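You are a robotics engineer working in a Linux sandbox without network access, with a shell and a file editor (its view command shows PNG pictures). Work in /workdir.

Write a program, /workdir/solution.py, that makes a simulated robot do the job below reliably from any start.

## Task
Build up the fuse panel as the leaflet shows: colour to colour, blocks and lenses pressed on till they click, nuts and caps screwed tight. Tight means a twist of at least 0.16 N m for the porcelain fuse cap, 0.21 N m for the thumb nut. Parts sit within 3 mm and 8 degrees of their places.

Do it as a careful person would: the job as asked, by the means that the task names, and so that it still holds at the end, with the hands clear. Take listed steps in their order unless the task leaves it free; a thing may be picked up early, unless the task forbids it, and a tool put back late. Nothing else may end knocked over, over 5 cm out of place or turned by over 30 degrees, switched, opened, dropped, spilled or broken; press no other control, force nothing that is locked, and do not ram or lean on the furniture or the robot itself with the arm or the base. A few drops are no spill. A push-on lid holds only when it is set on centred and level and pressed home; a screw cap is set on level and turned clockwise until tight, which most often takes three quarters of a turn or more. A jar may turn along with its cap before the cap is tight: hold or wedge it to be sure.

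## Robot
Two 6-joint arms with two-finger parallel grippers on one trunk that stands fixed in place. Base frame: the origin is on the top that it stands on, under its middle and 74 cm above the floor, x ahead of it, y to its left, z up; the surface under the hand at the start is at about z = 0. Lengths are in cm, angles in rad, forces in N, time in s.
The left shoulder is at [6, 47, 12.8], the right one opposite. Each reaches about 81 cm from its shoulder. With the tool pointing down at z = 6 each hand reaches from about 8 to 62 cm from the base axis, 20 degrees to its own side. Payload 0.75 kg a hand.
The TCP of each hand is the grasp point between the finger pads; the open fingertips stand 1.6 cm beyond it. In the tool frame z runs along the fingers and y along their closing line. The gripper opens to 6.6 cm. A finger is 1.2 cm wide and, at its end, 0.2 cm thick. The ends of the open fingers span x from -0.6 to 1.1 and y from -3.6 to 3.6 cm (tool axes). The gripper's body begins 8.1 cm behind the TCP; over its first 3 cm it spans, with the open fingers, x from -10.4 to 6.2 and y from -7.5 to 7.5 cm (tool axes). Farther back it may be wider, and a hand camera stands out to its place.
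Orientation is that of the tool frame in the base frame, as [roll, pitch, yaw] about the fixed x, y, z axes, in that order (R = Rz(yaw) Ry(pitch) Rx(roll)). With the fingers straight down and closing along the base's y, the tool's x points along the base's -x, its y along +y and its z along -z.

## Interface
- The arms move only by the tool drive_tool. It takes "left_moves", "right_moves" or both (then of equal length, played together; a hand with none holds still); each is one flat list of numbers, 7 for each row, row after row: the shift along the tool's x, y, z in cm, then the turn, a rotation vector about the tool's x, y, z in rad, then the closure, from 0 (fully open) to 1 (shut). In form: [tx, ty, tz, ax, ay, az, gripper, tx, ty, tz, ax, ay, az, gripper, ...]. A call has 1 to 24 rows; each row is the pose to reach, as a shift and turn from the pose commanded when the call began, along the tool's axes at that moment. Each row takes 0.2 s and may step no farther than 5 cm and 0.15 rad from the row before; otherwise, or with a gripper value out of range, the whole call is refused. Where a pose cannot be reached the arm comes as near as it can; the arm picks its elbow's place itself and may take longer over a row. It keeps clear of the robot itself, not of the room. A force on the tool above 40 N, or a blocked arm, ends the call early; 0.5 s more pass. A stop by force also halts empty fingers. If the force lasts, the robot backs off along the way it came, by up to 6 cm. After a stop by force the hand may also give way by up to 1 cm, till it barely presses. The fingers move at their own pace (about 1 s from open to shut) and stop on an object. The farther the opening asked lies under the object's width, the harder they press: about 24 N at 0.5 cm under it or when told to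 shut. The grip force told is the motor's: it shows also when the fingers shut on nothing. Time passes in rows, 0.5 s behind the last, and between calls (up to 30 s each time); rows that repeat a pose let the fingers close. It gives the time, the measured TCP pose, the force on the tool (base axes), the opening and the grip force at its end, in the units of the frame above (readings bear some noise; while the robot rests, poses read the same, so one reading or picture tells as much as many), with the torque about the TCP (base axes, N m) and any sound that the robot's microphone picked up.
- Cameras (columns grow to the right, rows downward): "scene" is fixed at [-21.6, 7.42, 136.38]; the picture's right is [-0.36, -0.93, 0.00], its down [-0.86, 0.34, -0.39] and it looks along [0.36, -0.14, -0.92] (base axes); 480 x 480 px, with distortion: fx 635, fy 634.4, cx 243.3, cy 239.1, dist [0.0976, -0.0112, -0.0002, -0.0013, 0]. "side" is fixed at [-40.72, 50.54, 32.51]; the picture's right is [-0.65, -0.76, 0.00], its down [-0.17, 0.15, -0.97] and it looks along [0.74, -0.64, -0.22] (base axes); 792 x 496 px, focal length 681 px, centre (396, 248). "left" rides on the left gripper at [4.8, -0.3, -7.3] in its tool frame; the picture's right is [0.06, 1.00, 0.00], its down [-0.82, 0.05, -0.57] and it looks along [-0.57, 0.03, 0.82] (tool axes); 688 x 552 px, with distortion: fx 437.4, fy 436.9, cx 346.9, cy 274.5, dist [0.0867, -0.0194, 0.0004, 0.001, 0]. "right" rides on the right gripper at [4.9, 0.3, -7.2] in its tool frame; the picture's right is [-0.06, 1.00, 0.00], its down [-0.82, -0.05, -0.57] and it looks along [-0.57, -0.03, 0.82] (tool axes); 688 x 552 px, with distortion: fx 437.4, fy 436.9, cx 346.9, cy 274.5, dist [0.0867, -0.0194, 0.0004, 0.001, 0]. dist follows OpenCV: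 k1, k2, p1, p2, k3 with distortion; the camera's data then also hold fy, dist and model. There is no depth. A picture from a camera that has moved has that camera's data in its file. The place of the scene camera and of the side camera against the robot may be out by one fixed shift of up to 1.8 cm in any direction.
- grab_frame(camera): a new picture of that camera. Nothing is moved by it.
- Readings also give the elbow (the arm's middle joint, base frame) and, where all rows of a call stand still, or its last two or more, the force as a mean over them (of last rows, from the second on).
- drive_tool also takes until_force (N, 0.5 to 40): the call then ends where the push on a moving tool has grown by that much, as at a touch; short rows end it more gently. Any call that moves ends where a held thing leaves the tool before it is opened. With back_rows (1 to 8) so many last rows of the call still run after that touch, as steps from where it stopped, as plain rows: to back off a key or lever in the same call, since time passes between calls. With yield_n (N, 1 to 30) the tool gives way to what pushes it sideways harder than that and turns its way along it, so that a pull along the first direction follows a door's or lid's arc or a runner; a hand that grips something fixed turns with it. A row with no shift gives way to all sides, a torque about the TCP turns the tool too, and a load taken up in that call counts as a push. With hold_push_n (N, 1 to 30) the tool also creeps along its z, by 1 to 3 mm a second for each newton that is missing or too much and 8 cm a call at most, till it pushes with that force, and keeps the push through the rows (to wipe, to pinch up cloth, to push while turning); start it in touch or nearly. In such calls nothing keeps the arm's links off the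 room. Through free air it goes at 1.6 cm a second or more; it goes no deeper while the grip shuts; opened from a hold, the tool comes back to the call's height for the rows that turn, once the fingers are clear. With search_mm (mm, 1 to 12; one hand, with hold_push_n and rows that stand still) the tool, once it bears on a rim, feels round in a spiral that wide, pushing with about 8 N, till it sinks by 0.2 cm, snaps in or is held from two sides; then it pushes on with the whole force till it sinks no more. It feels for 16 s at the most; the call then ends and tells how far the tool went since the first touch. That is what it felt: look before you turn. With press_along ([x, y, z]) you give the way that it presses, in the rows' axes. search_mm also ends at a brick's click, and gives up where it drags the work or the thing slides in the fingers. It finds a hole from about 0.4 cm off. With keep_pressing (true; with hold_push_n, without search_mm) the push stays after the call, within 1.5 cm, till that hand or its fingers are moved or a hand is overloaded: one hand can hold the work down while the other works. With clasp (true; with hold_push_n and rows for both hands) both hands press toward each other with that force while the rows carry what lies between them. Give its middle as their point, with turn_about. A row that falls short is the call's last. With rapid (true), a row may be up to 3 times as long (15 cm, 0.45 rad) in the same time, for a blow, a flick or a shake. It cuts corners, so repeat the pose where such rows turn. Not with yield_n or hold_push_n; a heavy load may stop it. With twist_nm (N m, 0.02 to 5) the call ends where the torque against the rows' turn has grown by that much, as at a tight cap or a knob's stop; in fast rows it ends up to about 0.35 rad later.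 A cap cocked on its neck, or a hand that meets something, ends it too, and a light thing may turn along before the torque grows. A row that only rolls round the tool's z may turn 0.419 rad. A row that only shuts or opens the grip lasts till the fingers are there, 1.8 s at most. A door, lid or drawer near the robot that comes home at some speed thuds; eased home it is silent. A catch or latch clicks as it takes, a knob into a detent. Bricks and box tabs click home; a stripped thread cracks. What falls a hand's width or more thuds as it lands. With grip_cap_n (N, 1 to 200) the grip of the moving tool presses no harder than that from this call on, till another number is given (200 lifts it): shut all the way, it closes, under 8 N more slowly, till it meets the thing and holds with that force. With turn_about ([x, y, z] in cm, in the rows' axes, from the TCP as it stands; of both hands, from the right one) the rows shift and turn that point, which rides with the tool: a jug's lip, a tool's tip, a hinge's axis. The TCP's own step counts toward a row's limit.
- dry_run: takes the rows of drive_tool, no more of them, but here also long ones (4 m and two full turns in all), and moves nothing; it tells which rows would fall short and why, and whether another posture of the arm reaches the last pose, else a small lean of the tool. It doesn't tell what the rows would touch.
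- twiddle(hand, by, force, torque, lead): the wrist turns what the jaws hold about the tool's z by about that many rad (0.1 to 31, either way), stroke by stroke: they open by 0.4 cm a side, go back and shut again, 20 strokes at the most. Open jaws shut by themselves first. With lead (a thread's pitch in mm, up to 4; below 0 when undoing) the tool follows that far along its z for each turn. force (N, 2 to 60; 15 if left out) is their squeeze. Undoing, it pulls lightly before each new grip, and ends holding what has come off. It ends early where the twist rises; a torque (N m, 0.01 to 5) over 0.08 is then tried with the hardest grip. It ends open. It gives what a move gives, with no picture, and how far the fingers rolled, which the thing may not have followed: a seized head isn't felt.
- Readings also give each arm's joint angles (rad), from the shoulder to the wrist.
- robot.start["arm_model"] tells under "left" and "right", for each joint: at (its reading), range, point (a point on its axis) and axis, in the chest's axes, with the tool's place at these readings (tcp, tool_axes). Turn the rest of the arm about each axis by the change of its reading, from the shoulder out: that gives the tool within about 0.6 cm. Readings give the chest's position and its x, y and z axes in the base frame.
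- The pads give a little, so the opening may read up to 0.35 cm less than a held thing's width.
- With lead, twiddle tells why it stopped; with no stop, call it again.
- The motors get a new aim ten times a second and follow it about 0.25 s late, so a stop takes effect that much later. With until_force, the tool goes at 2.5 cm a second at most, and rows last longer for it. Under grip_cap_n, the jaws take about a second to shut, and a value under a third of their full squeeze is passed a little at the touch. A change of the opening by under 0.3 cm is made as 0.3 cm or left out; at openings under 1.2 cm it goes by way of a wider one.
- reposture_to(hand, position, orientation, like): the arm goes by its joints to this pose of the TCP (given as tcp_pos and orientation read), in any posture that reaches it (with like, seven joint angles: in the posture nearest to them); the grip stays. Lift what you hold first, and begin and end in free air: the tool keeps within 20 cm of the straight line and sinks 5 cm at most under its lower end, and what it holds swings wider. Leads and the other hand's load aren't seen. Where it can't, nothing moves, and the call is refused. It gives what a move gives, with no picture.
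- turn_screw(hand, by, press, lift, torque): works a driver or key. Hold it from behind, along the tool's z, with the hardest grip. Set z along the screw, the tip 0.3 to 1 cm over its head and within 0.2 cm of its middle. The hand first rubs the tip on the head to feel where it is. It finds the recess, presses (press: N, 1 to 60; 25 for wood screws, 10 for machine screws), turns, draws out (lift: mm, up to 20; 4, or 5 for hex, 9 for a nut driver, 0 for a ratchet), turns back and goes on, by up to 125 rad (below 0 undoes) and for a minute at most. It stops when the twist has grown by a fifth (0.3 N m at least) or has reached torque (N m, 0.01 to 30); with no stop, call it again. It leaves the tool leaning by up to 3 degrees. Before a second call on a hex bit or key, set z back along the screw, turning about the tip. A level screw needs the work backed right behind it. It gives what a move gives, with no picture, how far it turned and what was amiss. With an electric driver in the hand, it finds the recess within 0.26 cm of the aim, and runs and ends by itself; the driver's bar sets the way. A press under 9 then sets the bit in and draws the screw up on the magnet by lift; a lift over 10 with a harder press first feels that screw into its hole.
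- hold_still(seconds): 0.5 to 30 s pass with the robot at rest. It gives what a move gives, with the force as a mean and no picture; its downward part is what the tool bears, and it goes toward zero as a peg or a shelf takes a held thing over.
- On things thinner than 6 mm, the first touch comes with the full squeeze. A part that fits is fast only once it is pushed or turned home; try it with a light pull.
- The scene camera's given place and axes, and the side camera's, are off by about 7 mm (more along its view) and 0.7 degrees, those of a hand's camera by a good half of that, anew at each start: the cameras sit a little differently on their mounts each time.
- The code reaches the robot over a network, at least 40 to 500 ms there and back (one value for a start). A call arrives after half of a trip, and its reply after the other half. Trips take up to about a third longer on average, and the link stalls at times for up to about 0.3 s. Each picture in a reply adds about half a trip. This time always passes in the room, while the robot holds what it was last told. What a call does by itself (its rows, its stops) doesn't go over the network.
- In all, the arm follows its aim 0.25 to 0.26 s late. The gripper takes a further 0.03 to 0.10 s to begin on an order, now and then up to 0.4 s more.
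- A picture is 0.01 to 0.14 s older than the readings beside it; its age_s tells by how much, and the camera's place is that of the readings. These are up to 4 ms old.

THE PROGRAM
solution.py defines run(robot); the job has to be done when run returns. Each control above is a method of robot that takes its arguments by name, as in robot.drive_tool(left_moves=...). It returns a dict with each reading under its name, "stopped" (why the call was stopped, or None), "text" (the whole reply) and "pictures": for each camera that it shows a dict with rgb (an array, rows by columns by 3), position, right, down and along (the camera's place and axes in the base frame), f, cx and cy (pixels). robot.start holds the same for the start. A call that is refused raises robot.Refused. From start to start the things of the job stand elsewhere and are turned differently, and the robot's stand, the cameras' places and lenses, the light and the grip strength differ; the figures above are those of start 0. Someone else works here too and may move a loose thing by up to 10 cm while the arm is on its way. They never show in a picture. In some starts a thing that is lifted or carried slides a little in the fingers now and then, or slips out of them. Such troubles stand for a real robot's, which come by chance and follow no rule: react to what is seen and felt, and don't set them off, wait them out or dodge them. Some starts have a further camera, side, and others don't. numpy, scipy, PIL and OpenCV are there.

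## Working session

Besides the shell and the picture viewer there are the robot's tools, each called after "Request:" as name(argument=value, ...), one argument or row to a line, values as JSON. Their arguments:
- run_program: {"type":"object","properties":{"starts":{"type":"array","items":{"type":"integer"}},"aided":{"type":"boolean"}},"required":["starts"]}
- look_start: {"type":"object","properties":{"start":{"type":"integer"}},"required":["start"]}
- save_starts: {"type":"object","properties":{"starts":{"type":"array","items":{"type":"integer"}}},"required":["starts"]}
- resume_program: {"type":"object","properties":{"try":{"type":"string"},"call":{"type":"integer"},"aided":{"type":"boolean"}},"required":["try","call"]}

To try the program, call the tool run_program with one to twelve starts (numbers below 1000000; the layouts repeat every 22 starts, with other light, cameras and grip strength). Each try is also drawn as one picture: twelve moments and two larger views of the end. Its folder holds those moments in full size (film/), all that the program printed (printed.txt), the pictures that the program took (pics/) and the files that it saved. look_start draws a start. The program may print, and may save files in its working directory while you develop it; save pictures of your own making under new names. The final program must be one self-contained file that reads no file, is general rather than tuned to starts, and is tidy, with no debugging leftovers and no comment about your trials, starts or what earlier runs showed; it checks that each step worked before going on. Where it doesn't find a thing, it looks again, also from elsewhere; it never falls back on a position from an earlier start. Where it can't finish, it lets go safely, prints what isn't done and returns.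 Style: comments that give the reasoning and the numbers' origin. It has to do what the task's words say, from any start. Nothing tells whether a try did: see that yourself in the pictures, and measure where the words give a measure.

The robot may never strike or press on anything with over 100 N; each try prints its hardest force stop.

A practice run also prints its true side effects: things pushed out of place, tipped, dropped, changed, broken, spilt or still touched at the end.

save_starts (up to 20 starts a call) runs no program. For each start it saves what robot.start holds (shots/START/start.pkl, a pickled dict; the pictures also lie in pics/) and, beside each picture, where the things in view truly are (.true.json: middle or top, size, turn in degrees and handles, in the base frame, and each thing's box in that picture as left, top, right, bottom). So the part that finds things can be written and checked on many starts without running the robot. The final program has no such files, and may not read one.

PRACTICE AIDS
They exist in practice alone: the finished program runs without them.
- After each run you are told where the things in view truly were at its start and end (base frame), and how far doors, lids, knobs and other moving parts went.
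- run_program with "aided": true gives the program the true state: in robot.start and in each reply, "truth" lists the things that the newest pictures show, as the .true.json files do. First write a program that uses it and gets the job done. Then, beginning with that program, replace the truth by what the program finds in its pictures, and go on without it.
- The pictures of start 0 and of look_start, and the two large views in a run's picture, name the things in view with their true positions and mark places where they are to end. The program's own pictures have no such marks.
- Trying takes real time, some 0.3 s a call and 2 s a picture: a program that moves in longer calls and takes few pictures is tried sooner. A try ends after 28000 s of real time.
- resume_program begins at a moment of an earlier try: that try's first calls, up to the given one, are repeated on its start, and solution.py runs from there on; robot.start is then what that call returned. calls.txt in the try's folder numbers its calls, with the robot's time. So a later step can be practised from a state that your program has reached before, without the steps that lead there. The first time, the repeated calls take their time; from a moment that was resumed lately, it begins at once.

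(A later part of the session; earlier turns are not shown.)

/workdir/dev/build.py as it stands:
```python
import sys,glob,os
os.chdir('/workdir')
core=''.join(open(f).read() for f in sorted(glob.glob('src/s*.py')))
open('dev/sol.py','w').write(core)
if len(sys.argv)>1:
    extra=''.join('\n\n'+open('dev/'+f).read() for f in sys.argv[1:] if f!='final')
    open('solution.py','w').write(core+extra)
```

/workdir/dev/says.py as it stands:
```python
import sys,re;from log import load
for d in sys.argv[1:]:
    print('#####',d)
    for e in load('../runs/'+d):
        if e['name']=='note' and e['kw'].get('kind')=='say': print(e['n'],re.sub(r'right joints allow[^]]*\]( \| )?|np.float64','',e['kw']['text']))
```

Request:
resume_program(
  try="028_start11",
  call=1455,
  aided=true,
)

```text
start 11: the program ran to its end; ended at 3282 s after 101 calls; force stops 0; side effects: none; picture: runs/029_start11/film.png
truly, at the start (base frame, cm): fuse panel middle [27.3, -14.7, 3.0], turned -89.0 degrees; cover plate middle [43.6, -13.0, 0.9], turned -92.0 degrees; green gauge ring middle [34.0, 10.1, 0.9], turned -27.0 degrees; green fuse cartridge middle [28.5, 15.2, 2.4], turned -169.0 degrees; red gauge ring middle [59.3, 11.4, 0.9], turned -137.0 degrees; red fuse cartridge middle [31.5, 20.8, 2.4], turned 78.0 degrees; blue gauge ring middle [51.1, 14.3, 0.9], turned -59.0 degrees; blue fuse cartridge middle [43.1, 23.7, 1.0], turned 5.0 degrees; blue terminal block middle [47.8, -45.9, 0.8], turned -114.0 degrees; green terminal block middle [41.3, -45.7, 0.8], turned 177.0 degrees; thumb nut middle [28.6, -33.8, 0.8], turned -100.0 degrees; thumb nut middle [36.4, -36.8, 0.8], turned -168.0 degrees; lamp lens middle [11.5, -13.9, 1.1], turned -149.0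 degrees; lamp lens middle [41.2, -36.6, 1.1], turned -40.0 degrees; lamp lens middle [30.4, -40.1, 1.1], turned -140.0 degrees; porcelain fuse cap middle [4.7, 14.5, 2.1], turned 5.0 degrees
truly, at the end (base frame, cm): fuse panel middle [27.0, -14.8, 3.0], turned -88.0 degrees; cover plate middle [27.0, -14.7, 4.9], turned -87.0 degrees; green gauge ring middle [29.7, -8.3, 4.0], turned -29.0 degrees; green fuse cartridge middle [29.7, -8.2, 5.9], turned -172.0 degrees; red gauge ring middle [30.0, -14.7, 4.0], turned 84.0 degrees; red fuse cartridge middle [30.0, -14.6, 5.9], turned 70.0 degrees; blue gauge ring middle [30.3, -21.2, 4.0], turned -68.0 degrees; blue fuse cartridge middle [30.3, -21.2, 5.9], turned 100.0 degrees; blue terminal block middle [29.2, -3.9, 2.6], turned 92.0 degrees; green terminal block middle [30.1, -25.5, 2.6], turned 93.0 degrees; thumb nut middle [23.3, -25.7, 5.2], turned -153.0 degrees; thumb nut middle [22.4, -4.2, 5.2], turned 51.0 degrees; lamp lens middle [23.1, -21.4, 5.5], turned 167.0 degrees; lamp lens middle [22.6, -8.5, 5.5], turned -56.0 degrees; lamp lens middle [22.8, -15.0, 5.5], turned 160.0 degrees; porcelain fuse cap middle [29.7, -8.2, 6.1], turned -178.0 degrees
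resumed 3003.1_29.02_-8.69.pkl [3003.1    29.05   -8.69]
trouble: test
built Job(kind='cap', colour='white', place=(-6.5, 3.0))
```

```bash
cd /workdir/dev; ls ../runs | tail -3; python3 says.py 029_start11 | cut -c1-220 | tail -40
```

```text
028_start16
028_start3
029_start11
##### 029_start11
0 TROUBLE test ['_run_code', '<module>', 'run', 'build', 'once']
1  search cap white [28.77 -8.5 ]
17  empty_hands
22  seated cap [0.07 0.08 0.97] tilt 1.1 q 0.76 False truth ([(array([-0.  , -0.07]), 0, [4.0, 9.8])], [27.0, -14.8], -88.0)
25  seated cap [-0.    0.04  0.99] tilt 0.8 q 0.79 False truth ([(array([-0.  , -0.07]), 0, [4.0, 9.8])], [27.0, -14.8], -88.0)
28  seated cap [ 0.03 -0.    0.97] tilt 0.5 q 0.77 False truth ([(array([-0.  , -0.07]), 0, [4.0, 9.8])], [27.0, -14.8], -88.0)
28  take_again cap
30    slide 0.50 {'until_force': 14} tips [-6.14  2.98  9.06] tilt 0.2 q6 2.571 F [-1.5, -0.5, 0.7] tw -0.060 w 5.50/0 
31    slide 0.25 {'until_force': 14} tips [-6.18  3.04  7.73] tilt 0.6 q6 2.571 F [0.5, 0.7, 1.3] tw 0.019 w 5.50/0 
31    settle 0.12 3.00  tips [-6.18  3.04  7.73] tilt 0.6 q6 2.571 F [0.5, 0.7, 1.3] tw 0.019 w 5.50/0 
32    set_opening 0.00  tips [-6.2   3.02  7.74] tilt 0.5 q6 2.571 F [-1.5, -1.2, -0.1] tw -0.058 w 4.08/33 
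33    stroke part [-6.55  3.09  4.02] tilt 1.1 q6 2.833 F [-0.7, 0.8, 11.1] tw 0.044 w 4.08/33  [(array([-0.  , -0.07]), 0, [4.0, 9.8])]
42    hold tips [-6.28  2.72  7.22] tilt 0.3 q6 -2.826 F [0.8, 1.1, -0.2] tw -0.014 w 4.10/34 
49    stroke tips [-6.12  2.91  6.85] tilt 0.7 q6 2.829 F [-2.8, -6.4, 8.9] tw 0.028 w 4.10/33  [(array([-0.  , -0.07]), 0, [3.8, 9.6])]
58    hold tips [-6.35  2.78  6.98] tilt 0.1 q6 -2.824 F [0.6, 2.0, -0.1] tw -0.050 w 4.08/33 
65    stroke tips [-6.22  2.95  6.63] tilt 0.4 q6 2.827 F [-2.9, -4.7, 2.1] tw 0.031 w 4.06/33  [(array([-0.  , -0.07]), 0, [3.5, 9.3])]
73    hold tips [-6.28  2.73  6.89] tilt 0.3 q6 -2.824 F [3.2, 5.0, 0.7] tw -0.054 w 3.98/33 
80    stroke tips [-6.16  2.94  6.58] tilt 0.4 q6 2.827 F [-0.4, -5.1, 3.1] tw 0.028 w 3.98/33  [(array([-0.  , -0.07]), 0, [3.2, 9.0])]
89    hold tips [-6.22  2.64  7.08] tilt 0.8 q6 -2.820 F [1.8, 0.5, 0.2] tw 0.069 w 4.03/33 
91    stroke tips [-6.85  2.74  6.95] tilt 1.1 q6 -1.375 F [-0.6, -3.2, -0.1] tw -0.091 w 4.03/32 STOP 16 torque grew by the amount asked [(array([-0.  , -0.07]), 0, [3.2, 9.0])]
95    tighten True 0.33 0.29 0.31 0.30 0.36 tips [-6.86  2.75  6.95] tilt 1.1 q6 -1.347 F [-0.7, -1.9, 1.3] tw 0.360 w 4.03/32 
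97  fasten cap True -> True
99  seated cap [0.05 0.03 0.1 ] tilt 0.8 q 0.79 True truth ([(array([-0.  , -0.07]), 0, [3.2, 9.0])], [27.0, -14.8], -88.0)
99  empty_hands
```

Request:
resume_program(
  try="028_start3",
  call=1528,
  aided=true,
)

```text
start 3: the program ran to its end; ended at 3310 s after 88 calls; force stops 0; side effects: none; picture: runs/030_start3/film.png
truly, at the start (base frame, cm): fuse panel middle [16.0, -12.3, 3.0], turned -91.0 degrees; cover plate middle [36.4, -9.9, 0.9], turned 88.0 degrees; green gauge ring middle [20.5, 11.7, 0.9], turned -138.0 degrees; green fuse cartridge middle [27.3, 26.9, 2.4], turned -142.0 degrees; red gauge ring middle [40.1, 30.3, 0.9], turned 71.0 degrees; red fuse cartridge middle [36.5, 18.9, 2.4], turned 115.0 degrees; blue gauge ring middle [50.2, 15.9, 0.9], turned 104.0 degrees; blue fuse cartridge middle [12.8, 14.1, 2.4], turned -172.0 degrees; blue terminal block middle [24.5, -45.0, 0.8], turned -88.0 degrees; green terminal block middle [31.4, -34.3, 0.8], turned 30.0 degrees; thumb nut middle [37.5, -42.7, 0.8], turned -37.0 degrees; thumb nut middle [22.5, -38.1, 0.8], turned -89.0 degrees; lamp lens middle [26.1, -32.6, 1.1], turned 111.0 degrees; lamp lens middle [47.5, -32.1, 1.1], turned -162.0 degrees; lamp lens middle [47.0, -38.9, 1.1], turned 157.0 degrees; porcelain fuse cap middle [29.0, 8.6, 2.1], turned -85.0 degrees
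truly, at the end (base frame, cm): fuse panel middle [15.9, -12.3, 3.0], turned -91.0 degrees; cover plate middle [15.9, -12.1, 4.9], turned -91.0 degrees; green gauge ring middle [19.0, -5.9, 4.0], turned 0.0 degrees; green fuse cartridge middle [19.0, -5.9, 5.9], turned -161.0 degrees; red gauge ring middle [18.9, -12.4, 4.0], turned 62.0 degrees; red fuse cartridge middle [18.9, -12.3, 5.9], turned 102.0 degrees; blue gauge ring middle [18.8, -18.8, 4.0], turned -168.0 degrees; blue fuse cartridge middle [18.8, -18.8, 5.9], turned 175.0 degrees; blue terminal block middle [18.7, -1.5, 2.6], turned -91.0 degrees; green terminal block middle [18.2, -23.1, 2.6], turned 89.0 degrees; thumb nut middle [11.4, -23.0, 5.2], turned -42.0 degrees; thumb nut middle [11.9, -1.4, 5.2], turned 33.0 degrees; lamp lens middle [11.8, -5.7, 5.5], turned 63.0 degrees; lamp lens middle [11.7, -12.2, 5.5], turned 41.0 degrees; lamp lens middle [11.5, -18.7, 5.5], turned 178.0 degrees; porcelain fuse cap middle [19.0, -5.8, 6.1], turned -119.0 degrees
resumed 3075.6_19.02_-18.96.pkl [3075.6    19.02  -18.98]
trouble: test
built Job(kind='cap', colour='white', place=(6.5, 3.0))
```

```bash
cd /workdir; rm -rf src_031; cp -r src src_031; cd dev; python3 says.py 030_start3 | cut -c1-200 | tail -8; python3 build.py final; cd ..; wc solution.py; awk 'length>100' solution.py | wc -l; python3 -m pyflakes solution.py 2>&1 | head; python3 -c "import solution"; grep -n "open(\|pickle\|truth\|print(" solution.py; cp solution.py keep/solution_031.py
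```

```text
61    stroke tips [7.   2.99 6.53] tilt 0.6 q6 2.824 F [0.6, -0.6, 2.4] tw 0.067 w 3.98/30  []
69    hold tips [6.79 2.85 6.99] tilt 0.6 q6 -2.827 F [1.7, 2.3, 0.3] tw 0.011 w 4.03/31 
76    stroke tips [6.85 3.05 6.64] tilt 0.6 q6 2.690 F [-0.4, 0.5, 2.7] tw -0.088 w 4.01/30 STOP 10 torque grew by the amount asked []
81    hold tips [6.58 3.31 6.91] tilt 0.4 q6 1.323 F [-0.1, -0.7, 2.9] tw 0.042 w 4.10/31 
83    tighten True 0.34 0.38 0.31 tips [6.58 3.32 6.91] tilt 0.3 q6 1.340 F [0.4, -1.8, 3.5] tw 0.310 w 4.10/32 
85  fasten cap True -> True
87  seated cap [-0.02  0.04  0.08] tilt 1.4 q 0.82 True truth ([], [15.9, -12.3], -91.0)
87  empty_hands
  2589  15760 125961 solution.py
0
python3.13: No module named pyflakes
965:    def footprint(self):
2585:        print('The panel is built up.')
2587:        print(f'Stopped, as {trouble}.')
2588:        print('Not done: ' + ', '.join(f'{job.colour} {job.kind}' for job in to_do) + '.')
```

Request:
run_program(
  starts=[110,111,112,113,114,115,116,117,118,119,120,121],
  aided=false,
)

```text
start 110: the program ran to its end; ended at 2172 s after 1024 calls; force stops 0; side effects: none; picture: runs/031_start110/film.png
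truly, at the start (base frame, cm): fuse panel middle [28.4, -14.6, 3.0], turned -94.0 degrees; cover plate middle [44.7, -15.5, 0.9], turned -89.0 degrees; green gauge ring middle [12.7, 20.1, 0.9], turned 85.0 degrees; green fuse cartridge middle [50.2, 10.4, 2.4], turned 116.0 degrees; red gauge ring middle [32.1, 8.2, 0.9], turned 140.0 degrees; red fuse cartridge middle [25.9, 13.7, 2.4], turned 26.0 degrees; blue gauge ring middle [16.9, -9.1, 0.9], turned -59.0 degrees; blue fuse cartridge middle [33.5, 14.5, 2.4], turned -45.0 degrees; blue terminal block middle [35.5, -41.7, 0.8], turned -34.0 degrees; green terminal block middle [15.8, -26.2, 0.8], turned -56.0 degrees; thumb nut middle [41.6, -51.7, 0.8], turned 23.0 degrees; thumb nut middle [16.9, -34.9, 0.8], turned -18.0 degrees; lamp lens middle [16.2, -15.9, 1.1], turned -72.0 degrees; lamp lens middle [34.5, -34.4, 1.1], turned 15.0 degrees; lamp lens middle [56.2, -42.9, 1.1], turned -95.0 degrees; porcelain fuse cap middle [30.8, 20.7, 2.1], turned -132.0 degrees
truly, at the end (base frame, cm): fuse panel middle [28.4, -14.5, 3.0], turned -94.0 degrees; cover plate middle [28.4, -14.4, 4.9], turned -93.0 degrees; green gauge ring middle [31.8, -8.2, 4.0], turned 67.0 degrees; green fuse cartridge middle [31.8, -8.1, 5.9], turned 96.0 degrees; red gauge ring middle [31.3, -14.7, 4.0], turned 116.0 degrees; red fuse cartridge middle [31.4, -14.7, 5.9], turned 0.0 degrees; blue gauge ring middle [30.9, -21.2, 4.0], turned -78.0 degrees; blue fuse cartridge middle [30.9, -21.2, 5.9], turned -69.0 degrees; blue terminal block middle [31.7, -3.9, 2.6], turned 86.0 degrees; green terminal block middle [30.3, -25.4, 2.6], turned -93.0 degrees; thumb nut middle [24.9, -3.5, 5.2], turned -67.0 degrees; thumb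 nut middle [23.5, -25.0, 5.2], turned -39.0 degrees; lamp lens middle [24.2, -14.2, 5.5], turned -59.0 degrees; lamp lens middle [24.6, -7.7, 5.5], turned -24.0 degrees; lamp lens middle [23.8, -20.7, 5.5], turned 33.0 degrees; porcelain fuse cap middle [31.8, -8.2, 6.0], turned 152.0 degrees
The panel is built up.

start 111: the program ran to its end; ended at 2375 s after 1069 calls; force stops 0; side effects: none; picture: runs/031_start111/film.png
truly, at the start (base frame, cm): fuse panel middle [14.9, -18.2, 3.0], turned 168.0 degrees; cover plate middle [42.7, -14.5, 0.9], turned -97.0 degrees; green gauge ring middle [11.4, -1.8, 0.9], turned 113.0 degrees; green fuse cartridge middle [6.9, 6.1, 2.4], turned 37.0 degrees; red gauge ring middle [22.2, 10.5, 0.9], turned -142.0 degrees; red fuse cartridge middle [14.4, 25.4, 2.4], turned 61.0 degrees; blue gauge ring middle [37.1, 13.2, 0.9], turned -171.0 degrees; blue fuse cartridge middle [37.4, 4.8, 2.4], turned 146.0 degrees; blue terminal block middle [52.1, -42.2, 0.8], turned 157.0 degrees; green terminal block middle [43.0, -34.2, 0.8], turned -142.0 degrees; thumb nut middle [30.9, -3.1, 0.8], turned 170.0 degrees; thumb nut middle [26.7, -44.7, 0.8], turned 105.0 degrees; lamp lens middle [31.5, -53.9, 1.1], turned -55.0 degrees; lamp lens middle [49.7, -32.9, 1.1], turned 27.0 degrees; lamp lens middle [29.5, -38.7, 1.1], turned 117.0 degrees; porcelain fuse cap middle [30.0, 19.2, 2.1], turned -175.0 degrees
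truly, at the end (base frame, cm): fuse panel middle [14.9, -18.3, 3.0], turned 169.0 degrees; cover plate middle [14.9, -18.3, 4.9], turned 169.0 degrees; green gauge ring middle [20.7, -22.5, 4.0], turned 176.0 degrees; green fuse cartridge middle [20.7, -22.4, 5.9], turned 34.0 degrees; red gauge ring middle [14.3, -21.3, 4.0], turned -112.0 degrees; red fuse cartridge middle [14.3, -21.3, 5.9], turned 34.0 degrees; blue gauge ring middle [7.9, -20.1, 4.0], turned -5.0 degrees; blue fuse cartridge middle [7.9, -19.9, 5.9], turned 125.0 degrees; blue terminal block middle [25.0, -22.9, 2.6], turned 169.0 degrees; green terminal block middle [3.8, -18.8, 2.6], turned -11.0 degrees; thumb nut middle [5.1, -12.1, 5.2], turned 118.0 degrees; thumb nut middle [26.3, -16.2, 5.2], turned -87.0 degrees; lamp lens middle [9.3, -12.9, 5.5], turned 21.0 degrees; lamp lens middle [15.7, -14.2, 5.5], turned -59.0 degrees; lamp lens middle [22.1, -15.4, 5.5], turned -114.0 degrees; porcelain fuse cap middle [20.7, -22.5, 6.0], turned 130.0 degrees
The panel is built up.

start 112: the program ran to its end; ended at 2105 s after 1033 calls; force stops 0; side effects: none; picture: runs/031_start112/film.png
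truly, at the start (base frame, cm): fuse panel middle [23.0, -22.9, 3.0], turned -88.0 degrees; cover plate middle [45.1, -13.9, 0.9], turned -89.0 degrees; green gauge ring middle [17.5, -6.0, 0.9], turned -113.0 degrees; green fuse cartridge middle [15.6, 3.5, 2.4], turned -38.0 degrees; red gauge ring middle [36.2, 5.0, 0.9], turned -102.0 degrees; red fuse cartridge middle [41.4, 23.7, 2.4], turned -127.0 degrees; blue gauge ring middle [50.1, 8.0, 0.9], turned 158.0 degrees; blue fuse cartridge middle [32.4, -1.3, 2.4], turned -75.0 degrees; blue terminal block middle [30.5, -41.3, 0.8], turned 4.0 degrees; green terminal block middle [39.3, -35.6, 0.8], turned -19.0 degrees; thumb nut middle [10.8, -31.3, 0.8], turned -69.0 degrees; thumb nut middle [44.3, -45.2, 0.8], turned 137.0 degrees; lamp lens middle [22.6, -43.0, 1.1], turned -53.0 degrees; lamp lens middle [38.7, -41.1, 1.1], turned -169.0 degrees; lamp lens middle [45.3, -35.3, 1.1], turned 67.0 degrees; porcelain fuse cap middle [27.1, 21.0, 2.1], turned -90.0 degrees
truly, at the end (base frame, cm): fuse panel middle [22.9, -22.8, 3.0], turned -88.0 degrees; cover plate middle [22.9, -22.6, 4.9], turned -88.0 degrees; green gauge ring middle [25.7, -16.2, 4.0], turned -146.0 degrees; green fuse cartridge middle [25.7, -16.1, 5.9], turned -54.0 degrees; red gauge ring middle [25.9, -22.7, 4.0], turned -96.0 degrees; red fuse cartridge middle [26.0, -22.6, 5.9], turned -148.0 degrees; blue gauge ring middle [26.1, -29.2, 4.0], turned 154.0 degrees; blue fuse cartridge middle [26.2, -29.2, 5.9], turned -64.0 degrees; blue terminal block middle [25.2, -11.9, 2.6], turned -88.0 degrees; green terminal block middle [25.9, -33.5, 2.6], turned 92.0 degrees; thumb nut middle [19.1, -33.7, 5.2], turned -68.0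 degrees; thumb nut middle [18.4, -12.1, 5.2], turned -54.0 degrees; lamp lens middle [19.0, -29.4, 5.5], turned -9.0 degrees; lamp lens middle [18.5, -16.4, 5.5], turned 179.0 degrees; lamp lens middle [18.7, -22.9, 5.5], turned 81.0 degrees; porcelain fuse cap middle [25.9, -22.7, 6.1], turned -31.0 degrees
The panel is built up.

start 113: the program ran to its end; ended at 2395 s after 1095 calls; force stops 0; side effects: none; picture: runs/031_start113/film.png
truly, at the start (base frame, cm): fuse panel middle [16.0, -12.3, 3.0], turned -91.0 degrees; cover plate middle [36.4, -9.9, 0.9], turned 88.0 degrees; green gauge ring middle [20.5, 11.7, 0.9], turned -138.0 degrees; green fuse cartridge middle [27.3, 26.9, 2.4], turned -142.0 degrees; red gauge ring middle [40.1, 30.3, 0.9], turned 71.0 degrees; red fuse cartridge middle [36.5, 18.9, 2.4], turned 115.0 degrees; blue gauge ring middle [50.2, 15.9, 0.9], turned 104.0 degrees; blue fuse cartridge middle [12.8, 14.1, 2.4], turned -172.0 degrees; blue terminal block middle [24.5, -45.0, 0.8], turned -88.0 degrees; green terminal block middle [31.4, -34.3, 0.8], turned 30.0 degrees; thumb nut middle [37.5, -42.7, 0.8], turned -37.0 degrees; thumb nut middle [22.5, -38.1, 0.8], turned -89.0 degrees; lamp lens middle [26.1, -32.6, 1.1], turned 111.0 degrees; lamp lens middle [47.5, -32.1, 1.1], turned -162.0 degrees; lamp lens middle [47.0, -38.9, 1.1], turned 157.0 degrees; porcelain fuse cap middle [29.0, 8.6, 2.1], turned -85.0 degrees
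truly, at the end (base frame, cm): fuse panel middle [15.8, -12.3, 3.0], turned -91.0 degrees; cover plate middle [15.9, -12.3, 4.9], turned -90.0 degrees; green gauge ring middle [18.9, -5.9, 4.0], turned -143.0 degrees; green fuse cartridge middle [18.9, -5.9, 5.9], turned -164.0 degrees; red gauge ring middle [18.8, -12.4, 4.0], turned 70.0 degrees; red fuse cartridge middle [18.9, -12.4, 5.9], turned 105.0 degrees; blue gauge ring middle [18.8, -18.9, 4.0], turned -172.0 degrees; blue fuse cartridge middle [18.8, -18.8, 5.9], turned 164.0 degrees; blue terminal block middle [18.6, -1.6, 2.6], turned -91.0 degrees; green terminal block middle [18.3, -23.2, 2.6], turned 89.0 degrees; thumb nut middle [11.5, -23.1, 5.2], turned 47.0 degrees; thumb nut middle [11.8, -1.5, 5.2], turned -161.0 degrees; lamp lens middle [11.6, -12.3, 5.5], turned 152.0 degrees; lamp lens middle [11.6, -18.8, 5.5], turned 38.0 degrees; lamp lens middle [11.7, -5.8, 5.5], turned 136.0 degrees; porcelain fuse cap middle [18.9, -5.9, 6.0], turned 68.0 degrees
The panel is built up.

start 114: the program ran to its end; ended at 2243 s after 964 calls; force stops 0; side effects: none; picture: runs/031_start114/film.png
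truly, at the start (base frame, cm): fuse panel middle [15.3, -22.6, 3.0], turned 177.0 degrees; cover plate middle [44.5, -20.0, 0.9], turned -90.0 degrees; green gauge ring middle [29.4, 0.6, 0.9], turned -25.0 degrees; green fuse cartridge middle [26.0, -5.8, 2.4], turned -162.0 degrees; red gauge ring middle [52.0, 13.2, 0.9], turned -108.0 degrees; red fuse cartridge middle [48.2, 6.9, 2.4], turned -91.0 degrees; blue gauge ring middle [31.0, -11.3, 0.9], turned 172.0 degrees; blue fuse cartridge middle [20.2, -0.9, 2.4], turned 19.0 degrees; blue terminal block middle [39.7, -44.1, 0.8], turned -102.0 degrees; green terminal block middle [33.3, -31.8, 0.8], turned -117.0 degrees; thumb nut middle [41.7, -49.0, 0.8], turned 93.0 degrees; thumb nut middle [22.8, -36.5, 0.8], turned -57.0 degrees; lamp lens middle [50.7, -38.1, 1.1], turned 178.0 degrees; lamp lens middle [10.2, -35.3, 1.1], turned -57.0 degrees; lamp lens middle [30.0, -50.8, 1.1], turned -41.0 degrees; porcelain fuse cap middle [36.0, 15.2, 2.1], turned 61.0 degrees
truly, at the end (base frame, cm): fuse panel middle [15.2, -22.7, 3.0], turned 177.0 degrees; cover plate middle [15.2, -22.8, 4.9], turned 177.0 degrees; green gauge ring middle [21.5, -26.2, 4.0], turned 8.0 degrees; green fuse cartridge middle [21.6, -26.1, 5.9], turned -122.0 degrees; red gauge ring middle [15.0, -25.8, 4.0], turned 26.0 degrees; red fuse cartridge middle [15.1, -25.7, 6.0], turned -80.0 degrees; blue gauge ring middle [8.5, -25.4, 4.0], turned -178.0 degrees; blue fuse cartridge middle [8.5, -25.4, 5.9], turned 25.0 degrees; blue terminal block middle [25.8, -26.0, 2.6], turned -3.0 degrees; green terminal block middle [4.3, -24.7, 2.6], turned 177.0 degrees; thumb nut middle [4.7, -17.9, 5.2], turned -41.0 degrees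; thumb nut middle [26.2, -19.2, 5.2], turned 64.0 degrees; lamp lens middle [15.5, -18.5, 5.5], turned 84.0 degrees; lamp lens middle [9.0, -18.1, 5.5], turned -60.0 degrees; lamp lens middle [22.0, -18.9, 5.5], turned 170.0 degrees; porcelain fuse cap middle [15.0, -25.7, 6.0], turned 160.0 degrees
The panel is built up.

start 115: the program ran to its end; ended at 2406 s after 1063 calls; force stops 0; side effects: none; picture: runs/031_start115/film.png
truly, at the start (base frame, cm): fuse panel middle [27.5, -15.0, 3.0], turned -90.0 degrees; cover plate middle [44.3, -19.9, 0.9], turned -88.0 degrees; green gauge ring middle [14.6, -11.3, 0.9], turned 23.0 degrees; green fuse cartridge middle [49.0, 2.1, 2.4], turned 143.0 degrees; red gauge ring middle [24.9, 17.5, 0.9], turned 81.0 degrees; red fuse cartridge middle [8.5, 22.6, 2.4], turned -24.0 degrees; blue gauge ring middle [19.7, 5.0, 0.9], turned 132.0 degrees; blue fuse cartridge middle [46.9, 23.9, 2.4], turned 174.0 degrees; blue terminal block middle [44.6, -41.7, 0.8], turned 165.0 degrees; green terminal block middle [45.0, -50.5, 0.8], turned -89.0 degrees; thumb nut middle [31.3, -39.1, 0.8], turned 78.0 degrees; thumb nut middle [37.3, -38.0, 0.8], turned -151.0 degrees; lamp lens middle [18.0, -30.5, 1.1], turned -92.0 degrees; lamp lens middle [29.1, -33.1, 1.1], turned 21.0 degrees; lamp lens middle [50.2, -46.8, 1.1], turned 171.0 degrees; porcelain fuse cap middle [34.1, 8.6, 2.1], turned 68.0 degrees
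truly, at the end (base frame, cm): fuse panel middle [27.5, -14.9, 3.0], turned -90.0 degrees; cover plate middle [27.5, -14.8, 4.9], turned -89.0 degrees; green gauge ring middle [30.4, -8.4, 4.0], turned 4.0 degrees; green fuse cartridge middle [30.5, -8.4, 5.9], turned 139.0 degrees; red gauge ring middle [30.4, -14.9, 4.0], turned 66.0 degrees; red fuse cartridge middle [30.5, -14.9, 5.9], turned -50.0 degrees; blue gauge ring middle [30.5, -21.4, 4.0], turned 114.0 degrees; blue fuse cartridge middle [30.5, -21.4, 5.9], turned -143.0 degrees; blue terminal block middle [30.0, -4.1, 2.6], turned 90.0 degrees; green terminal block middle [30.1, -25.7, 2.6], turned 90.0 degrees; thumb nut middle [23.3, -25.7, 5.2], turned 157.0 degrees; thumb nut middle [23.2, -4.1, 5.2], turned 37.0 degrees; lamp lens middle [23.3, -14.9, 5.5], turned -93.0 degrees; lamp lens middle [23.3, -21.4, 5.5], turned 28.0 degrees; lamp lens middle [23.3, -8.4, 5.5], turned 166.0 degrees; porcelain fuse cap middle [30.5, -21.4, 6.0], turned 93.0 degrees
The panel is built up.

start 116: the program ran to its end; ended at 2355 s after 1129 calls; force stops 0; side effects: none; picture: runs/031_start116/film.png
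truly, at the start (base frame, cm): fuse panel middle [23.4, -10.8, 3.0], turned -91.0 degrees; cover plate middle [39.5, -10.0, 0.9], turned -90.0 degrees; green gauge ring middle [27.6, 21.7, 0.9], turned 156.0 degrees; green fuse cartridge middle [31.5, 6.9, 2.4], turned 167.0 degrees; red gauge ring middle [11.7, 4.5, 0.9], turned -15.0 degrees; red fuse cartridge middle [10.1, -4.8, 2.4], turned -109.0 degrees; blue gauge ring middle [14.5, 20.6, 0.9], turned -63.0 degrees; blue fuse cartridge middle [47.1, 15.8, 2.4], turned -33.0 degrees; blue terminal block middle [39.2, -29.0, 0.8], turned 24.0 degrees; green terminal block middle [31.8, -41.8, 0.8], turned -13.0 degrees; thumb nut middle [39.6, -40.0, 0.8], turned 9.0 degrees; thumb nut middle [19.1, -29.2, 0.8], turned 145.0 degrees; lamp lens middle [39.2, -45.0, 1.1], turned -165.0 degrees; lamp lens middle [12.2, -31.3, 1.1], turned 141.0 degrees; lamp lens middle [2.6, -12.3, 1.1], turned 73.0 degrees; porcelain fuse cap middle [26.0, 14.4, 2.1], turned 112.0 degrees
truly, at the end (base frame, cm): fuse panel middle [23.4, -10.7, 3.0], turned -91.0 degrees; cover plate middle [23.4, -10.6, 4.9], turned -91.0 degrees; green gauge ring middle [26.5, -4.3, 4.0], turned -178.0 degrees; green fuse cartridge middle [26.5, -4.3, 5.9], turned 138.0 degrees; red gauge ring middle [26.3, -10.8, 4.0], turned -4.0 degrees; red fuse cartridge middle [26.4, -10.7, 5.9], turned -53.0 degrees; blue gauge ring middle [26.2, -17.3, 4.0], turned -111.0 degrees; blue fuse cartridge middle [26.2, -17.2, 5.9], turned 130.0 degrees; blue terminal block middle [26.2, 0.1, 2.6], turned -91.0 degrees; green terminal block middle [25.7, -21.5, 2.6], turned -91.0 degrees; thumb nut middle [18.9, -21.4, 5.1], turned 91.0 degrees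; thumb nut middle [19.4, 0.2, 5.2], turned -78.0 degrees; lamp lens middle [19.3, -4.1, 5.5], turned -172.0 degrees; lamp lens middle [19.0, -17.1, 5.5], turned 95.0 degrees; lamp lens middle [19.2, -10.6, 5.5], turned -178.0 degrees; porcelain fuse cap middle [26.5, -4.2, 6.0], turned 151.0 degrees
The panel is built up.

start 117: the program ran to its end; ended at 2643 s after 1282 calls; force stops 0; side effects: none; picture: runs/031_start117/film.png
truly, at the start (base frame, cm): fuse panel middle [23.5, -10.6, 3.0], turned -88.0 degrees; cover plate middle [39.5, -10.0, 0.9], turned -90.0 degrees; green gauge ring middle [50.1, 22.7, 0.9], turned 64.0 degrees; green fuse cartridge middle [17.3, 19.5, 2.4], turned 25.0 degrees; red gauge ring middle [43.5, 22.7, 0.9], turned 70.0 degrees; red fuse cartridge middle [30.7, 28.8, 2.4], turned -144.0 degrees; blue gauge ring middle [11.9, 6.9, 0.9], turned 19.0 degrees; blue fuse cartridge middle [24.4, 11.3, 2.4], turned -76.0 degrees; blue terminal block middle [6.3, -20.7, 0.8], turned -146.0 degrees; green terminal block middle [40.0, -35.8, 0.8], turned -154.0 degrees; thumb nut middle [42.4, -28.4, 0.8], turned 29.0 degrees; thumb nut middle [21.5, -35.5, 0.8], turned 75.0 degrees; lamp lens middle [4.3, -31.2, 1.1], turned 6.0 degrees; lamp lens middle [51.1, -40.5, 1.1], turned 12.0 degrees; lamp lens middle [34.9, -35.9, 1.1], turned -45.0 degrees; porcelain fuse cap middle [24.5, 21.0, 2.1], turned -42.0 degrees
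truly, at the end (base frame, cm): fuse panel middle [23.6, -10.4, 3.0], turned -88.0 degrees; cover plate middle [23.6, -10.3, 4.9], turned -88.0 degrees; green gauge ring middle [26.3, -3.8, 4.0], turned 117.0 degrees; green fuse cartridge middle [26.3, -3.8, 5.9], turned 13.0 degrees; red gauge ring middle [26.5, -10.4, 4.0], turned 142.0 degrees; red fuse cartridge middle [26.5, -10.3, 5.9], turned -82.0 degrees; blue gauge ring middle [26.9, -16.8, 4.0], turned -9.0 degrees; blue fuse cartridge middle [26.9, -16.7, 5.9], turned -99.0 degrees; blue terminal block middle [25.7, 0.5, 2.6], turned 92.0 degrees; green terminal block middle [26.6, -21.1, 2.6], turned 93.0 degrees; thumb nut middle [19.8, -21.4, 5.2], turned 60.0 degrees; thumb nut middle [18.9, 0.2, 5.2], turned -144.0 degrees; lamp lens middle [19.4, -10.6, 5.5], turned -39.0 degrees; lamp lens middle [19.6, -17.1, 5.5], turned -20.0 degrees; lamp lens middle [19.1, -4.1, 5.5], turned -70.0 degrees; porcelain fuse cap middle [26.3, -3.8, 6.0], turned 161.0 degrees
The panel is built up.

start 118: the program ran to its end; ended at 2263 s after 1024 calls; force stops 0; side effects: none; picture: runs/031_start118/film.png
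truly, at the start (base frame, cm): fuse panel middle [27.4, -15.9, 3.0], turned -90.0 degrees; cover plate middle [45.1, -17.7, 0.9], turned -94.0 degrees; green gauge ring middle [36.6, 26.2, 0.9], turned 35.0 degrees; green fuse cartridge middle [20.6, 13.9, 2.4], turned -15.0 degrees; red gauge ring middle [50.5, 4.3, 0.9], turned 107.0 degrees; red fuse cartridge middle [9.5, 1.0, 2.4], turned -104.0 degrees; blue gauge ring middle [14.1, -2.5, 0.9], turned 125.0 degrees; blue fuse cartridge middle [50.2, 20.9, 2.4], turned -84.0 degrees; blue terminal block middle [50.3, -35.6, 0.8], turned 86.0 degrees; green terminal block middle [30.0, -37.9, 0.8], turned 127.0 degrees; thumb nut middle [47.6, -46.2, 0.8], turned -178.0 degrees; thumb nut middle [33.0, -51.3, 0.8], turned 32.0 degrees; lamp lens middle [31.9, -43.9, 1.1], turned 25.0 degrees; lamp lens middle [10.4, -23.9, 1.1], turned -71.0 degrees; lamp lens middle [19.5, -34.9, 1.1], turned 38.0 degrees; porcelain fuse cap middle [13.6, -13.1, 2.1], turned 59.0 degrees
truly, at the end (base frame, cm): fuse panel middle [27.4, -15.9, 3.0], turned -90.0 degrees; cover plate middle [27.4, -15.8, 4.9], turned -89.0 degrees; green gauge ring middle [30.3, -9.5, 4.0], turned -11.0 degrees; green fuse cartridge middle [30.4, -9.3, 6.0], turned -30.0 degrees; red gauge ring middle [30.3, -15.9, 4.0], turned 172.0 degrees; red fuse cartridge middle [30.4, -15.9, 5.9], turned -88.0 degrees; blue gauge ring middle [30.3, -22.4, 4.0], turned 99.0 degrees; blue fuse cartridge middle [30.4, -22.4, 5.9], turned -101.0 degrees; blue terminal block middle [29.9, -5.1, 2.6], turned 90.0 degrees; green terminal block middle [30.0, -26.7, 2.6], turned -90.0 degrees; thumb nut middle [23.1, -5.1, 5.2], turned 22.0 degrees; thumb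 nut middle [23.2, -26.7, 5.2], turned -163.0 degrees; lamp lens middle [23.2, -15.9, 5.5], turned 75.0 degrees; lamp lens middle [23.2, -9.4, 5.5], turned -148.0 degrees; lamp lens middle [23.2, -22.4, 5.5], turned 51.0 degrees; porcelain fuse cap middle [30.4, -9.4, 6.0], turned -18.0 degrees
The panel is built up.

start 119: the program ran to its end; ended at 2484 s after 980 calls; force stops 0; side effects: none; picture: runs/031_start119/film.png
truly, at the start (base frame, cm): fuse panel middle [19.7, -24.3, 3.0], turned 171.0 degrees; cover plate middle [44.5, -25.2, 0.9], turned -90.0 degrees; green gauge ring middle [54.8, 2.3, 0.9], turned 172.0 degrees; green fuse cartridge middle [9.4, -11.5, 2.4], turned -176.0 degrees; red gauge ring middle [36.8, -0.3, 0.9], turned -44.0 degrees; red fuse cartridge middle [19.7, 6.9, 2.4], turned 85.0 degrees; blue gauge ring middle [36.2, -6.5, 0.9], turned 116.0 degrees; blue fuse cartridge middle [25.5, 2.2, 2.4], turned 38.0 degrees; blue terminal block middle [45.4, -54.8, 0.8], turned -88.0 degrees; green terminal block middle [20.7, -38.8, 0.8], turned 164.0 degrees; thumb nut middle [40.0, -44.1, 0.8], turned 125.0 degrees; thumb nut middle [31.6, -49.3, 0.8], turned 101.0 degrees; lamp lens middle [47.0, -44.1, 1.1], turned 12.0 degrees; lamp lens middle [18.1, -53.7, 1.1], turned 10.0 degrees; lamp lens middle [23.7, -48.3, 1.1], turned 71.0 degrees; porcelain fuse cap middle [12.6, -1.6, 2.1], turned 128.0 degrees
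truly, at the end (base frame, cm): fuse panel middle [19.7, -24.4, 3.0], turned 172.0 degrees; cover plate middle [19.8, -24.4, 4.9], turned 172.0 degrees; green gauge ring middle [25.6, -28.3, 4.0], turned 77.0 degrees; green fuse cartridge middle [25.6, -28.3, 5.9], turned -165.0 degrees; red gauge ring middle [19.2, -27.3, 4.0], turned -160.0 degrees; red fuse cartridge middle [19.2, -27.4, 5.9], turned 67.0 degrees; blue gauge ring middle [12.8, -26.4, 4.0], turned -175.0 degrees; blue fuse cartridge middle [12.8, -26.4, 5.9], turned 22.0 degrees; blue terminal block middle [30.0, -28.5, 2.6], turned 172.0 degrees; green terminal block middle [8.6, -25.3, 2.6], turned 172.0 degrees; thumb nut middle [31.0, -21.8, 5.2], turned -96.0 degrees; thumb nut middle [9.6, -18.6, 5.2], turned -162.0 degrees; lamp lens middle [20.3, -20.2, 5.5], turned 99.0 degrees; lamp lens middle [13.9, -19.2, 5.5], turned 32.0 degrees; lamp lens middle [26.7, -21.2, 5.5], turned -133.0 degrees; porcelain fuse cap middle [19.2, -27.3, 6.0], turned 57.0 degrees
The panel is built up.

start 120: the program ran to its end; ended at 3097 s after 1709 calls; force stops 0; side effects: none; picture: runs/031_start120/film.png
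truly, at the start (base frame, cm): fuse panel middle [27.7, -16.6, 3.0], turned -88.0 degrees; cover plate middle [44.5, -15.8, 0.9], turned -89.0 degrees; green gauge ring middle [51.4, 2.6, 0.9], turned -158.0 degrees; green fuse cartridge middle [33.1, 10.7, 2.4], turned 51.0 degrees; red gauge ring middle [10.2, -4.0, 0.9], turned -153.0 degrees; red fuse cartridge middle [53.8, 19.4, 2.4], turned 164.0 degrees; blue gauge ring middle [35.0, 1.7, 0.9], turned 65.0 degrees; blue fuse cartridge middle [35.1, 26.7, 2.4], turned -143.0 degrees; blue terminal block middle [35.1, -38.7, 0.8], turned 155.0 degrees; green terminal block middle [15.8, -15.6, 0.8], turned -129.0 degrees; thumb nut middle [23.6, -36.2, 0.8], turned 1.0 degrees; thumb nut middle [27.9, -51.0, 0.8], turned -123.0 degrees; lamp lens middle [50.4, -34.7, 1.1], turned -97.0 degrees; lamp lens middle [7.0, -33.9, 1.1], turned -159.0 degrees; lamp lens middle [37.8, -52.6, 1.1], turned -27.0 degrees; porcelain fuse cap middle [26.4, 7.3, 2.1], turned 138.0 degrees
truly, at the end (base frame, cm): fuse panel middle [23.5, -16.8, 3.0], turned -104.0 degrees; cover plate middle [23.6, -16.8, 4.9], turned -104.0 degrees; green gauge ring middle [28.1, -11.2, 4.6], turned -128.0 degrees; green fuse cartridge middle [26.8, -12.4, 5.3], turned -19.0 degrees; red gauge ring middle [26.5, -17.5, 4.0], turned -108.0 degrees; red fuse cartridge middle [26.6, -17.5, 5.9], turned 147.0 degrees; blue gauge ring middle [24.8, -24.0, 4.7], turned -136.0 degrees; blue fuse cartridge middle [25.3, -22.2, 5.3], turned 169.0 degrees; blue terminal block middle [28.7, -7.0, 2.6], turned -104.0 degrees; green terminal block middle [23.4, -27.9, 2.6], turned -104.0 degrees; thumb nut middle [22.1, -5.3, 5.2], turned 140.0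 degrees; thumb nut middle [16.8, -26.3, 5.2], turned -4.0 degrees; lamp lens middle [19.5, -15.8, 5.5], turned 173.0 degrees; lamp lens middle [17.9, -22.1, 5.5], turned 172.0 degrees; lamp lens middle [21.0, -9.5, 5.5], turned 38.0 degrees; porcelain fuse cap middle [26.4, 7.3, 2.1], turned 138.0 degrees
Stopped, as the white cap does not go into its place.
Not done: white cap, white cap, white cap.

start 121: the program ran to its end; ended at 2630 s after 1128 calls; force stops 0; side effects: none; picture: runs/031_start121/film.png
truly, at the start (base frame, cm): fuse panel middle [27.3, -14.7, 3.0], turned -89.0 degrees; cover plate middle [43.6, -13.0, 0.9], turned -92.0 degrees; green gauge ring middle [34.0, 10.1, 0.9], turned -27.0 degrees; green fuse cartridge middle [28.5, 15.2, 2.4], turned -169.0 degrees; red gauge ring middle [59.3, 11.4, 0.9], turned -137.0 degrees; red fuse cartridge middle [31.5, 20.8, 2.4], turned 78.0 degrees; blue gauge ring middle [51.1, 14.3, 0.9], turned -59.0 degrees; blue fuse cartridge middle [43.1, 23.7, 1.0], turned 5.0 degrees; blue terminal block middle [47.8, -45.9, 0.8], turned -114.0 degrees; green terminal block middle [41.3, -45.7, 0.8], turned 177.0 degrees; thumb nut middle [28.6, -33.8, 0.8], turned -100.0 degrees; thumb nut middle [36.4, -36.8, 0.8], turned -168.0 degrees; lamp lens middle [11.5, -13.9, 1.1], turned -149.0 degrees; lamp lens middle [41.2, -36.6, 1.1], turned -40.0 degrees; lamp lens middle [30.4, -40.1, 1.1], turned -140.0 degrees; porcelain fuse cap middle [4.7, 14.5, 2.1], turned 5.0 degrees
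truly, at the end (base frame, cm): fuse panel middle [27.3, -14.5, 3.0], turned -89.0 degrees; cover plate middle [27.3, -14.4, 4.9], turned -89.0 degrees; green gauge ring middle [30.2, -8.0, 4.0], turned -51.0 degrees; green fuse cartridge middle [30.1, -8.1, 5.9], turned 174.0 degrees; red gauge ring middle [30.2, -14.6, 4.0], turned 123.0 degrees; red fuse cartridge middle [30.2, -14.5, 5.9], turned 65.0 degrees; blue gauge ring middle [30.3, -21.0, 4.0], turned -71.0 degrees; blue fuse cartridge middle [30.4, -21.0, 5.9], turned 72.0 degrees; blue terminal block middle [29.7, -3.7, 2.6], turned 91.0 degrees; green terminal block middle [30.1, -25.3, 2.6], turned 91.0 degrees; thumb nut middle [22.9, -3.8, 5.2], turned 73.0 degrees; thumb nut middle [23.3, -25.4, 5.2], turned -135.0 degrees; lamp lens middle [23.2, -21.1, 5.5], turned -162.0 degrees; lamp lens middle [23.1, -14.6, 5.5], turned -7.0 degrees; lamp lens middle [23.0, -8.1, 5.5], turned -163.0 degrees; porcelain fuse cap middle [30.2, -8.0, 6.0], turned -180.0 degrees
The panel is built up.
```

```bash
cd /workdir/runs/031_start120; ls; ls film; ls pics | wc -l; cat printed.txt; wc -l calls.txt; head -5 calls.txt | cut -c1-300; cat ../../dev/y3.py
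```

```text
calls.txt
film
film.png
pics
printed.txt
solution.py
00_0s.png
01_57s.png
02_136s.png
03_252s.png
04_503s.png
05_779s.png
06_1069s.png
07_1318s.png
08_1810s.png
09_2228s.png
10_2895s.png
11_3097s.png
516
Stopped, as the white cap does not go into its place.
Not done: white cap, white cap, white cap.
1709 calls.txt
1 2.0 s drive_tool
2 4.2 s drive_tool
3 4.2 s grab_frame
4 9.3 s drive_tool
5 9.3 s grab_frame
import cv2,sys,glob,numpy as np
def frames(d):
    calls=[int(l.split()[0]) for l in open(d+'/calls.txt') if 'grab_frame' in l]
    fs=sorted((f for f in glob.glob(d+'/pics/*.png') if '/000_' not in f),key=lambda f:int(f.split('/')[-1].split('_')[0]))
    print(len(calls),len(fs));return dict(zip(calls,fs))
if __name__=='__main__':
    d=sys.argv[1];ims=[];F=frames(d)
    for n in sys.argv[3:]:
        f=F[int(n)];im=cv2.imread(f);cv2.putText(im,n+' '+f.split('/')[-1][:-4],(5,25),0,.8,(0,255,255),2);ims.append(cv2.resize(im,None,fx=.6,fy=.6,interpolation=cv2.INTER_AREA))
    while len(ims)%4: ims.append(0*ims[0])
    cv2.imwrite('../v/'+sys.argv[2],np.vstack([np.hstack(ims[i:i+4]) for i in range(0,len(ims),4)]))
```

View /workdir/runs/031_start120/film.png

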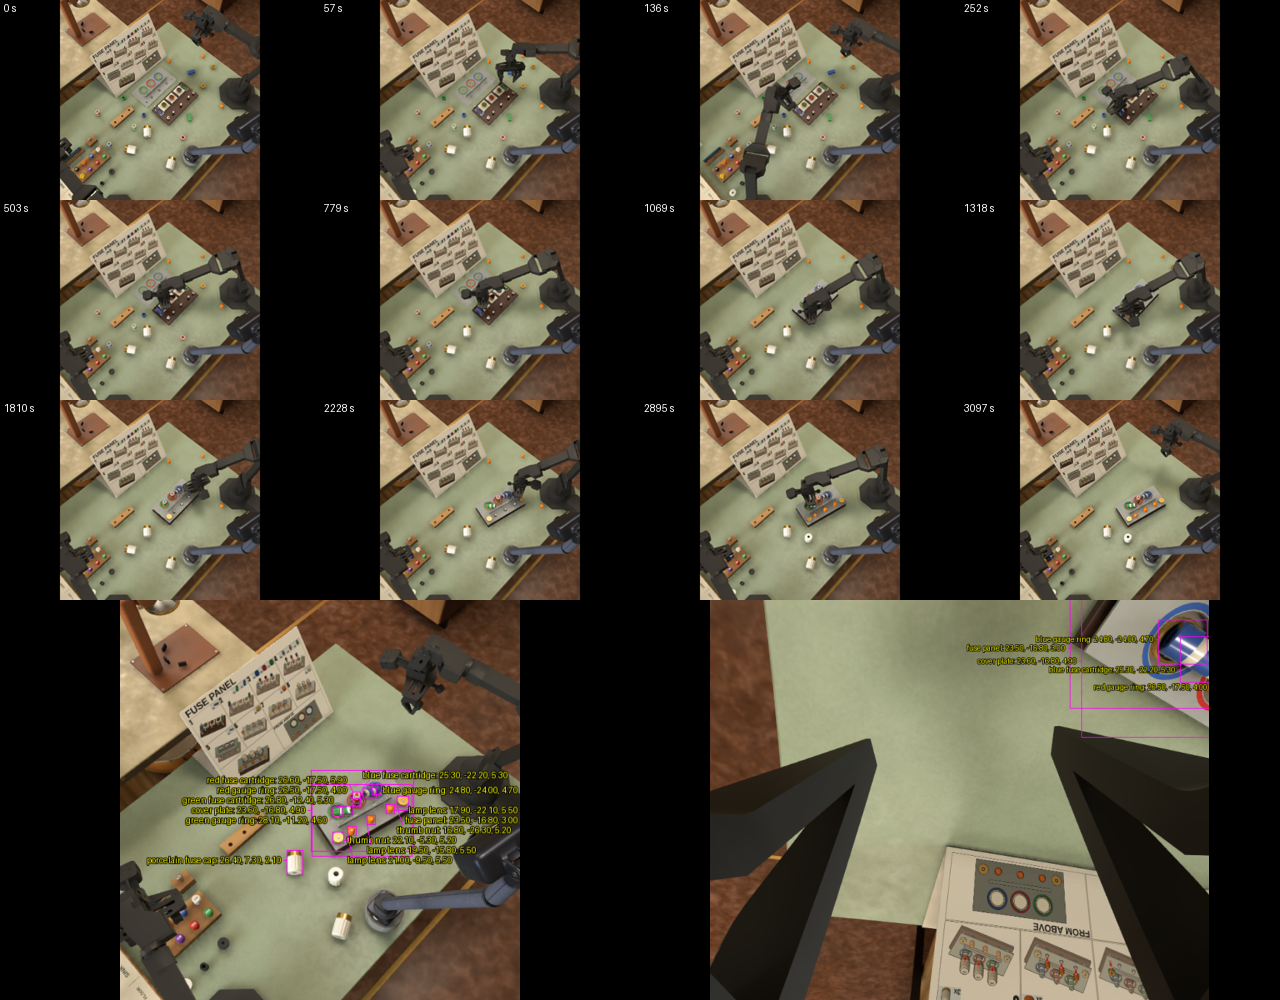

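```bash
cd /workdir/dev; awk '$2>1780 && $2<2620' ../runs/031_start120/calls.txt | grep grab | awk '{printf "%s:%s ",$1,int($2)}'; echo; ls ../runs/031_start120/pics | head -8
```

```text
1073:1954 1075:1957 1077:1962 1080:1967 1082:1970 1084:1973 1086:1978 1217:2243 1219:2245 1297:2369 1300:2376 1305:2382 1308:2388 1319:2405 1322:2414 1330:2424 1333:2431 1353:2461 1356:2465 1358:2467 1372:2490 1375:2494 1377:2498 1379:2501 1384:2508 1386:2511 1391:2518 1393:2520 1398:2527 1400:2530 1410:2545 1414:2553 1416:2555 1418:2560 1423:2568 1426:2575 1431:2582 1434:2592 1445:2606 1448:2613 1451:2618 
000_left.json
000_left.png
000_right.json
000_right.png
000_scene.json
000_scene.png
000_side.json
000_side.png
```

```bash
cd /workdir/dev; awk '$2>1000 && $2<1990' ../runs/031_start120/calls.txt | grep grab | awk '{printf "%s:%s ",$1,int($2)}'; echo; python3 y3.py ../runs/031_start120 a120.png 1073 1075 1077 1080 1082 1084 1086 1217 1219 1297 1300 1305 1308 1319 1322 1330; awk '$1>=1210 && $1<=1300' ../runs/031_start120/calls.txt | awk '{printf "%s:%s ",$1,$2}'
```

```text
542:1012 544:1015 549:1022 552:1031 741:1288 744:1297 746:1301 749:1305 751:1309 753:1313 756:1320 907:1659 911:1671 917:1679 920:1688 1073:1954 1075:1957 1077:1962 1080:1967 1082:1970 1084:1973 1086:1978 
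254 254
1210:2230.8 1211:2232.0 1212:2233.2 1213:2235.1 1214:2239.7 1215:2241.7 1216:2243.2 1217:2243.3 1218:2245.7 1219:2245.8 1220:2247.1 1221:2249.4 1222:2251.0 1223:2252.0 1224:2256.1 1225:2257.1 1226:2258.0 1227:2259.0 1228:2260.0 1229:2260.9 1230:2261.9 1231:2262.8 1232:2263.8 1233:2264.8 1234:2265.7 1235:2266.7 1236:2267.7 1237:2268.6 1238:2269.6 1239:2270.5 1240:2271.5 1241:2272.4 1242:2273.4 1243:2274.4 1244:2275.3 1245:2276.3 1246:2277.2 1247:2278.2 1248:2279.2 1249:2280.1 1250:2281.1 1251:2282.1 1252:2283.0 1253:2284.0 1254:2284.9 1255:2285.9 1256:2286.9 1257:2287.8 1258:2288.8 1259:2289.7 1260:2290.7 1261:2292.3 1262:2293.2 1263:2297.8 1264:2301.2 1265:2302.3 1266:2303.5 1267:2308.4 1268:2309.3 1269:2310.3 1270:2311.3 1271:2312.2 1272:2313.2 1273:2314.2 1274:2315.1 1275:2316.1 1276:2317.0 1277:2318.0 1278:2318.9 1279:2319.9 1280:2321.5 1281:2322.6 1282:2325.0 1283:2326.2 1284:2327.3 1285:2328.5 1286:2329.7 1287:2337.9 1288:2344.8 1289:2352.4 1290:2359.7 1291:2363.1 1292:2364.0 1293:2365.0 1294:2366.0 1295:2367.9 1296:2369.7 1297:2369.8 1298:2374.9 1299:2376.1 1300:2376.1 
```

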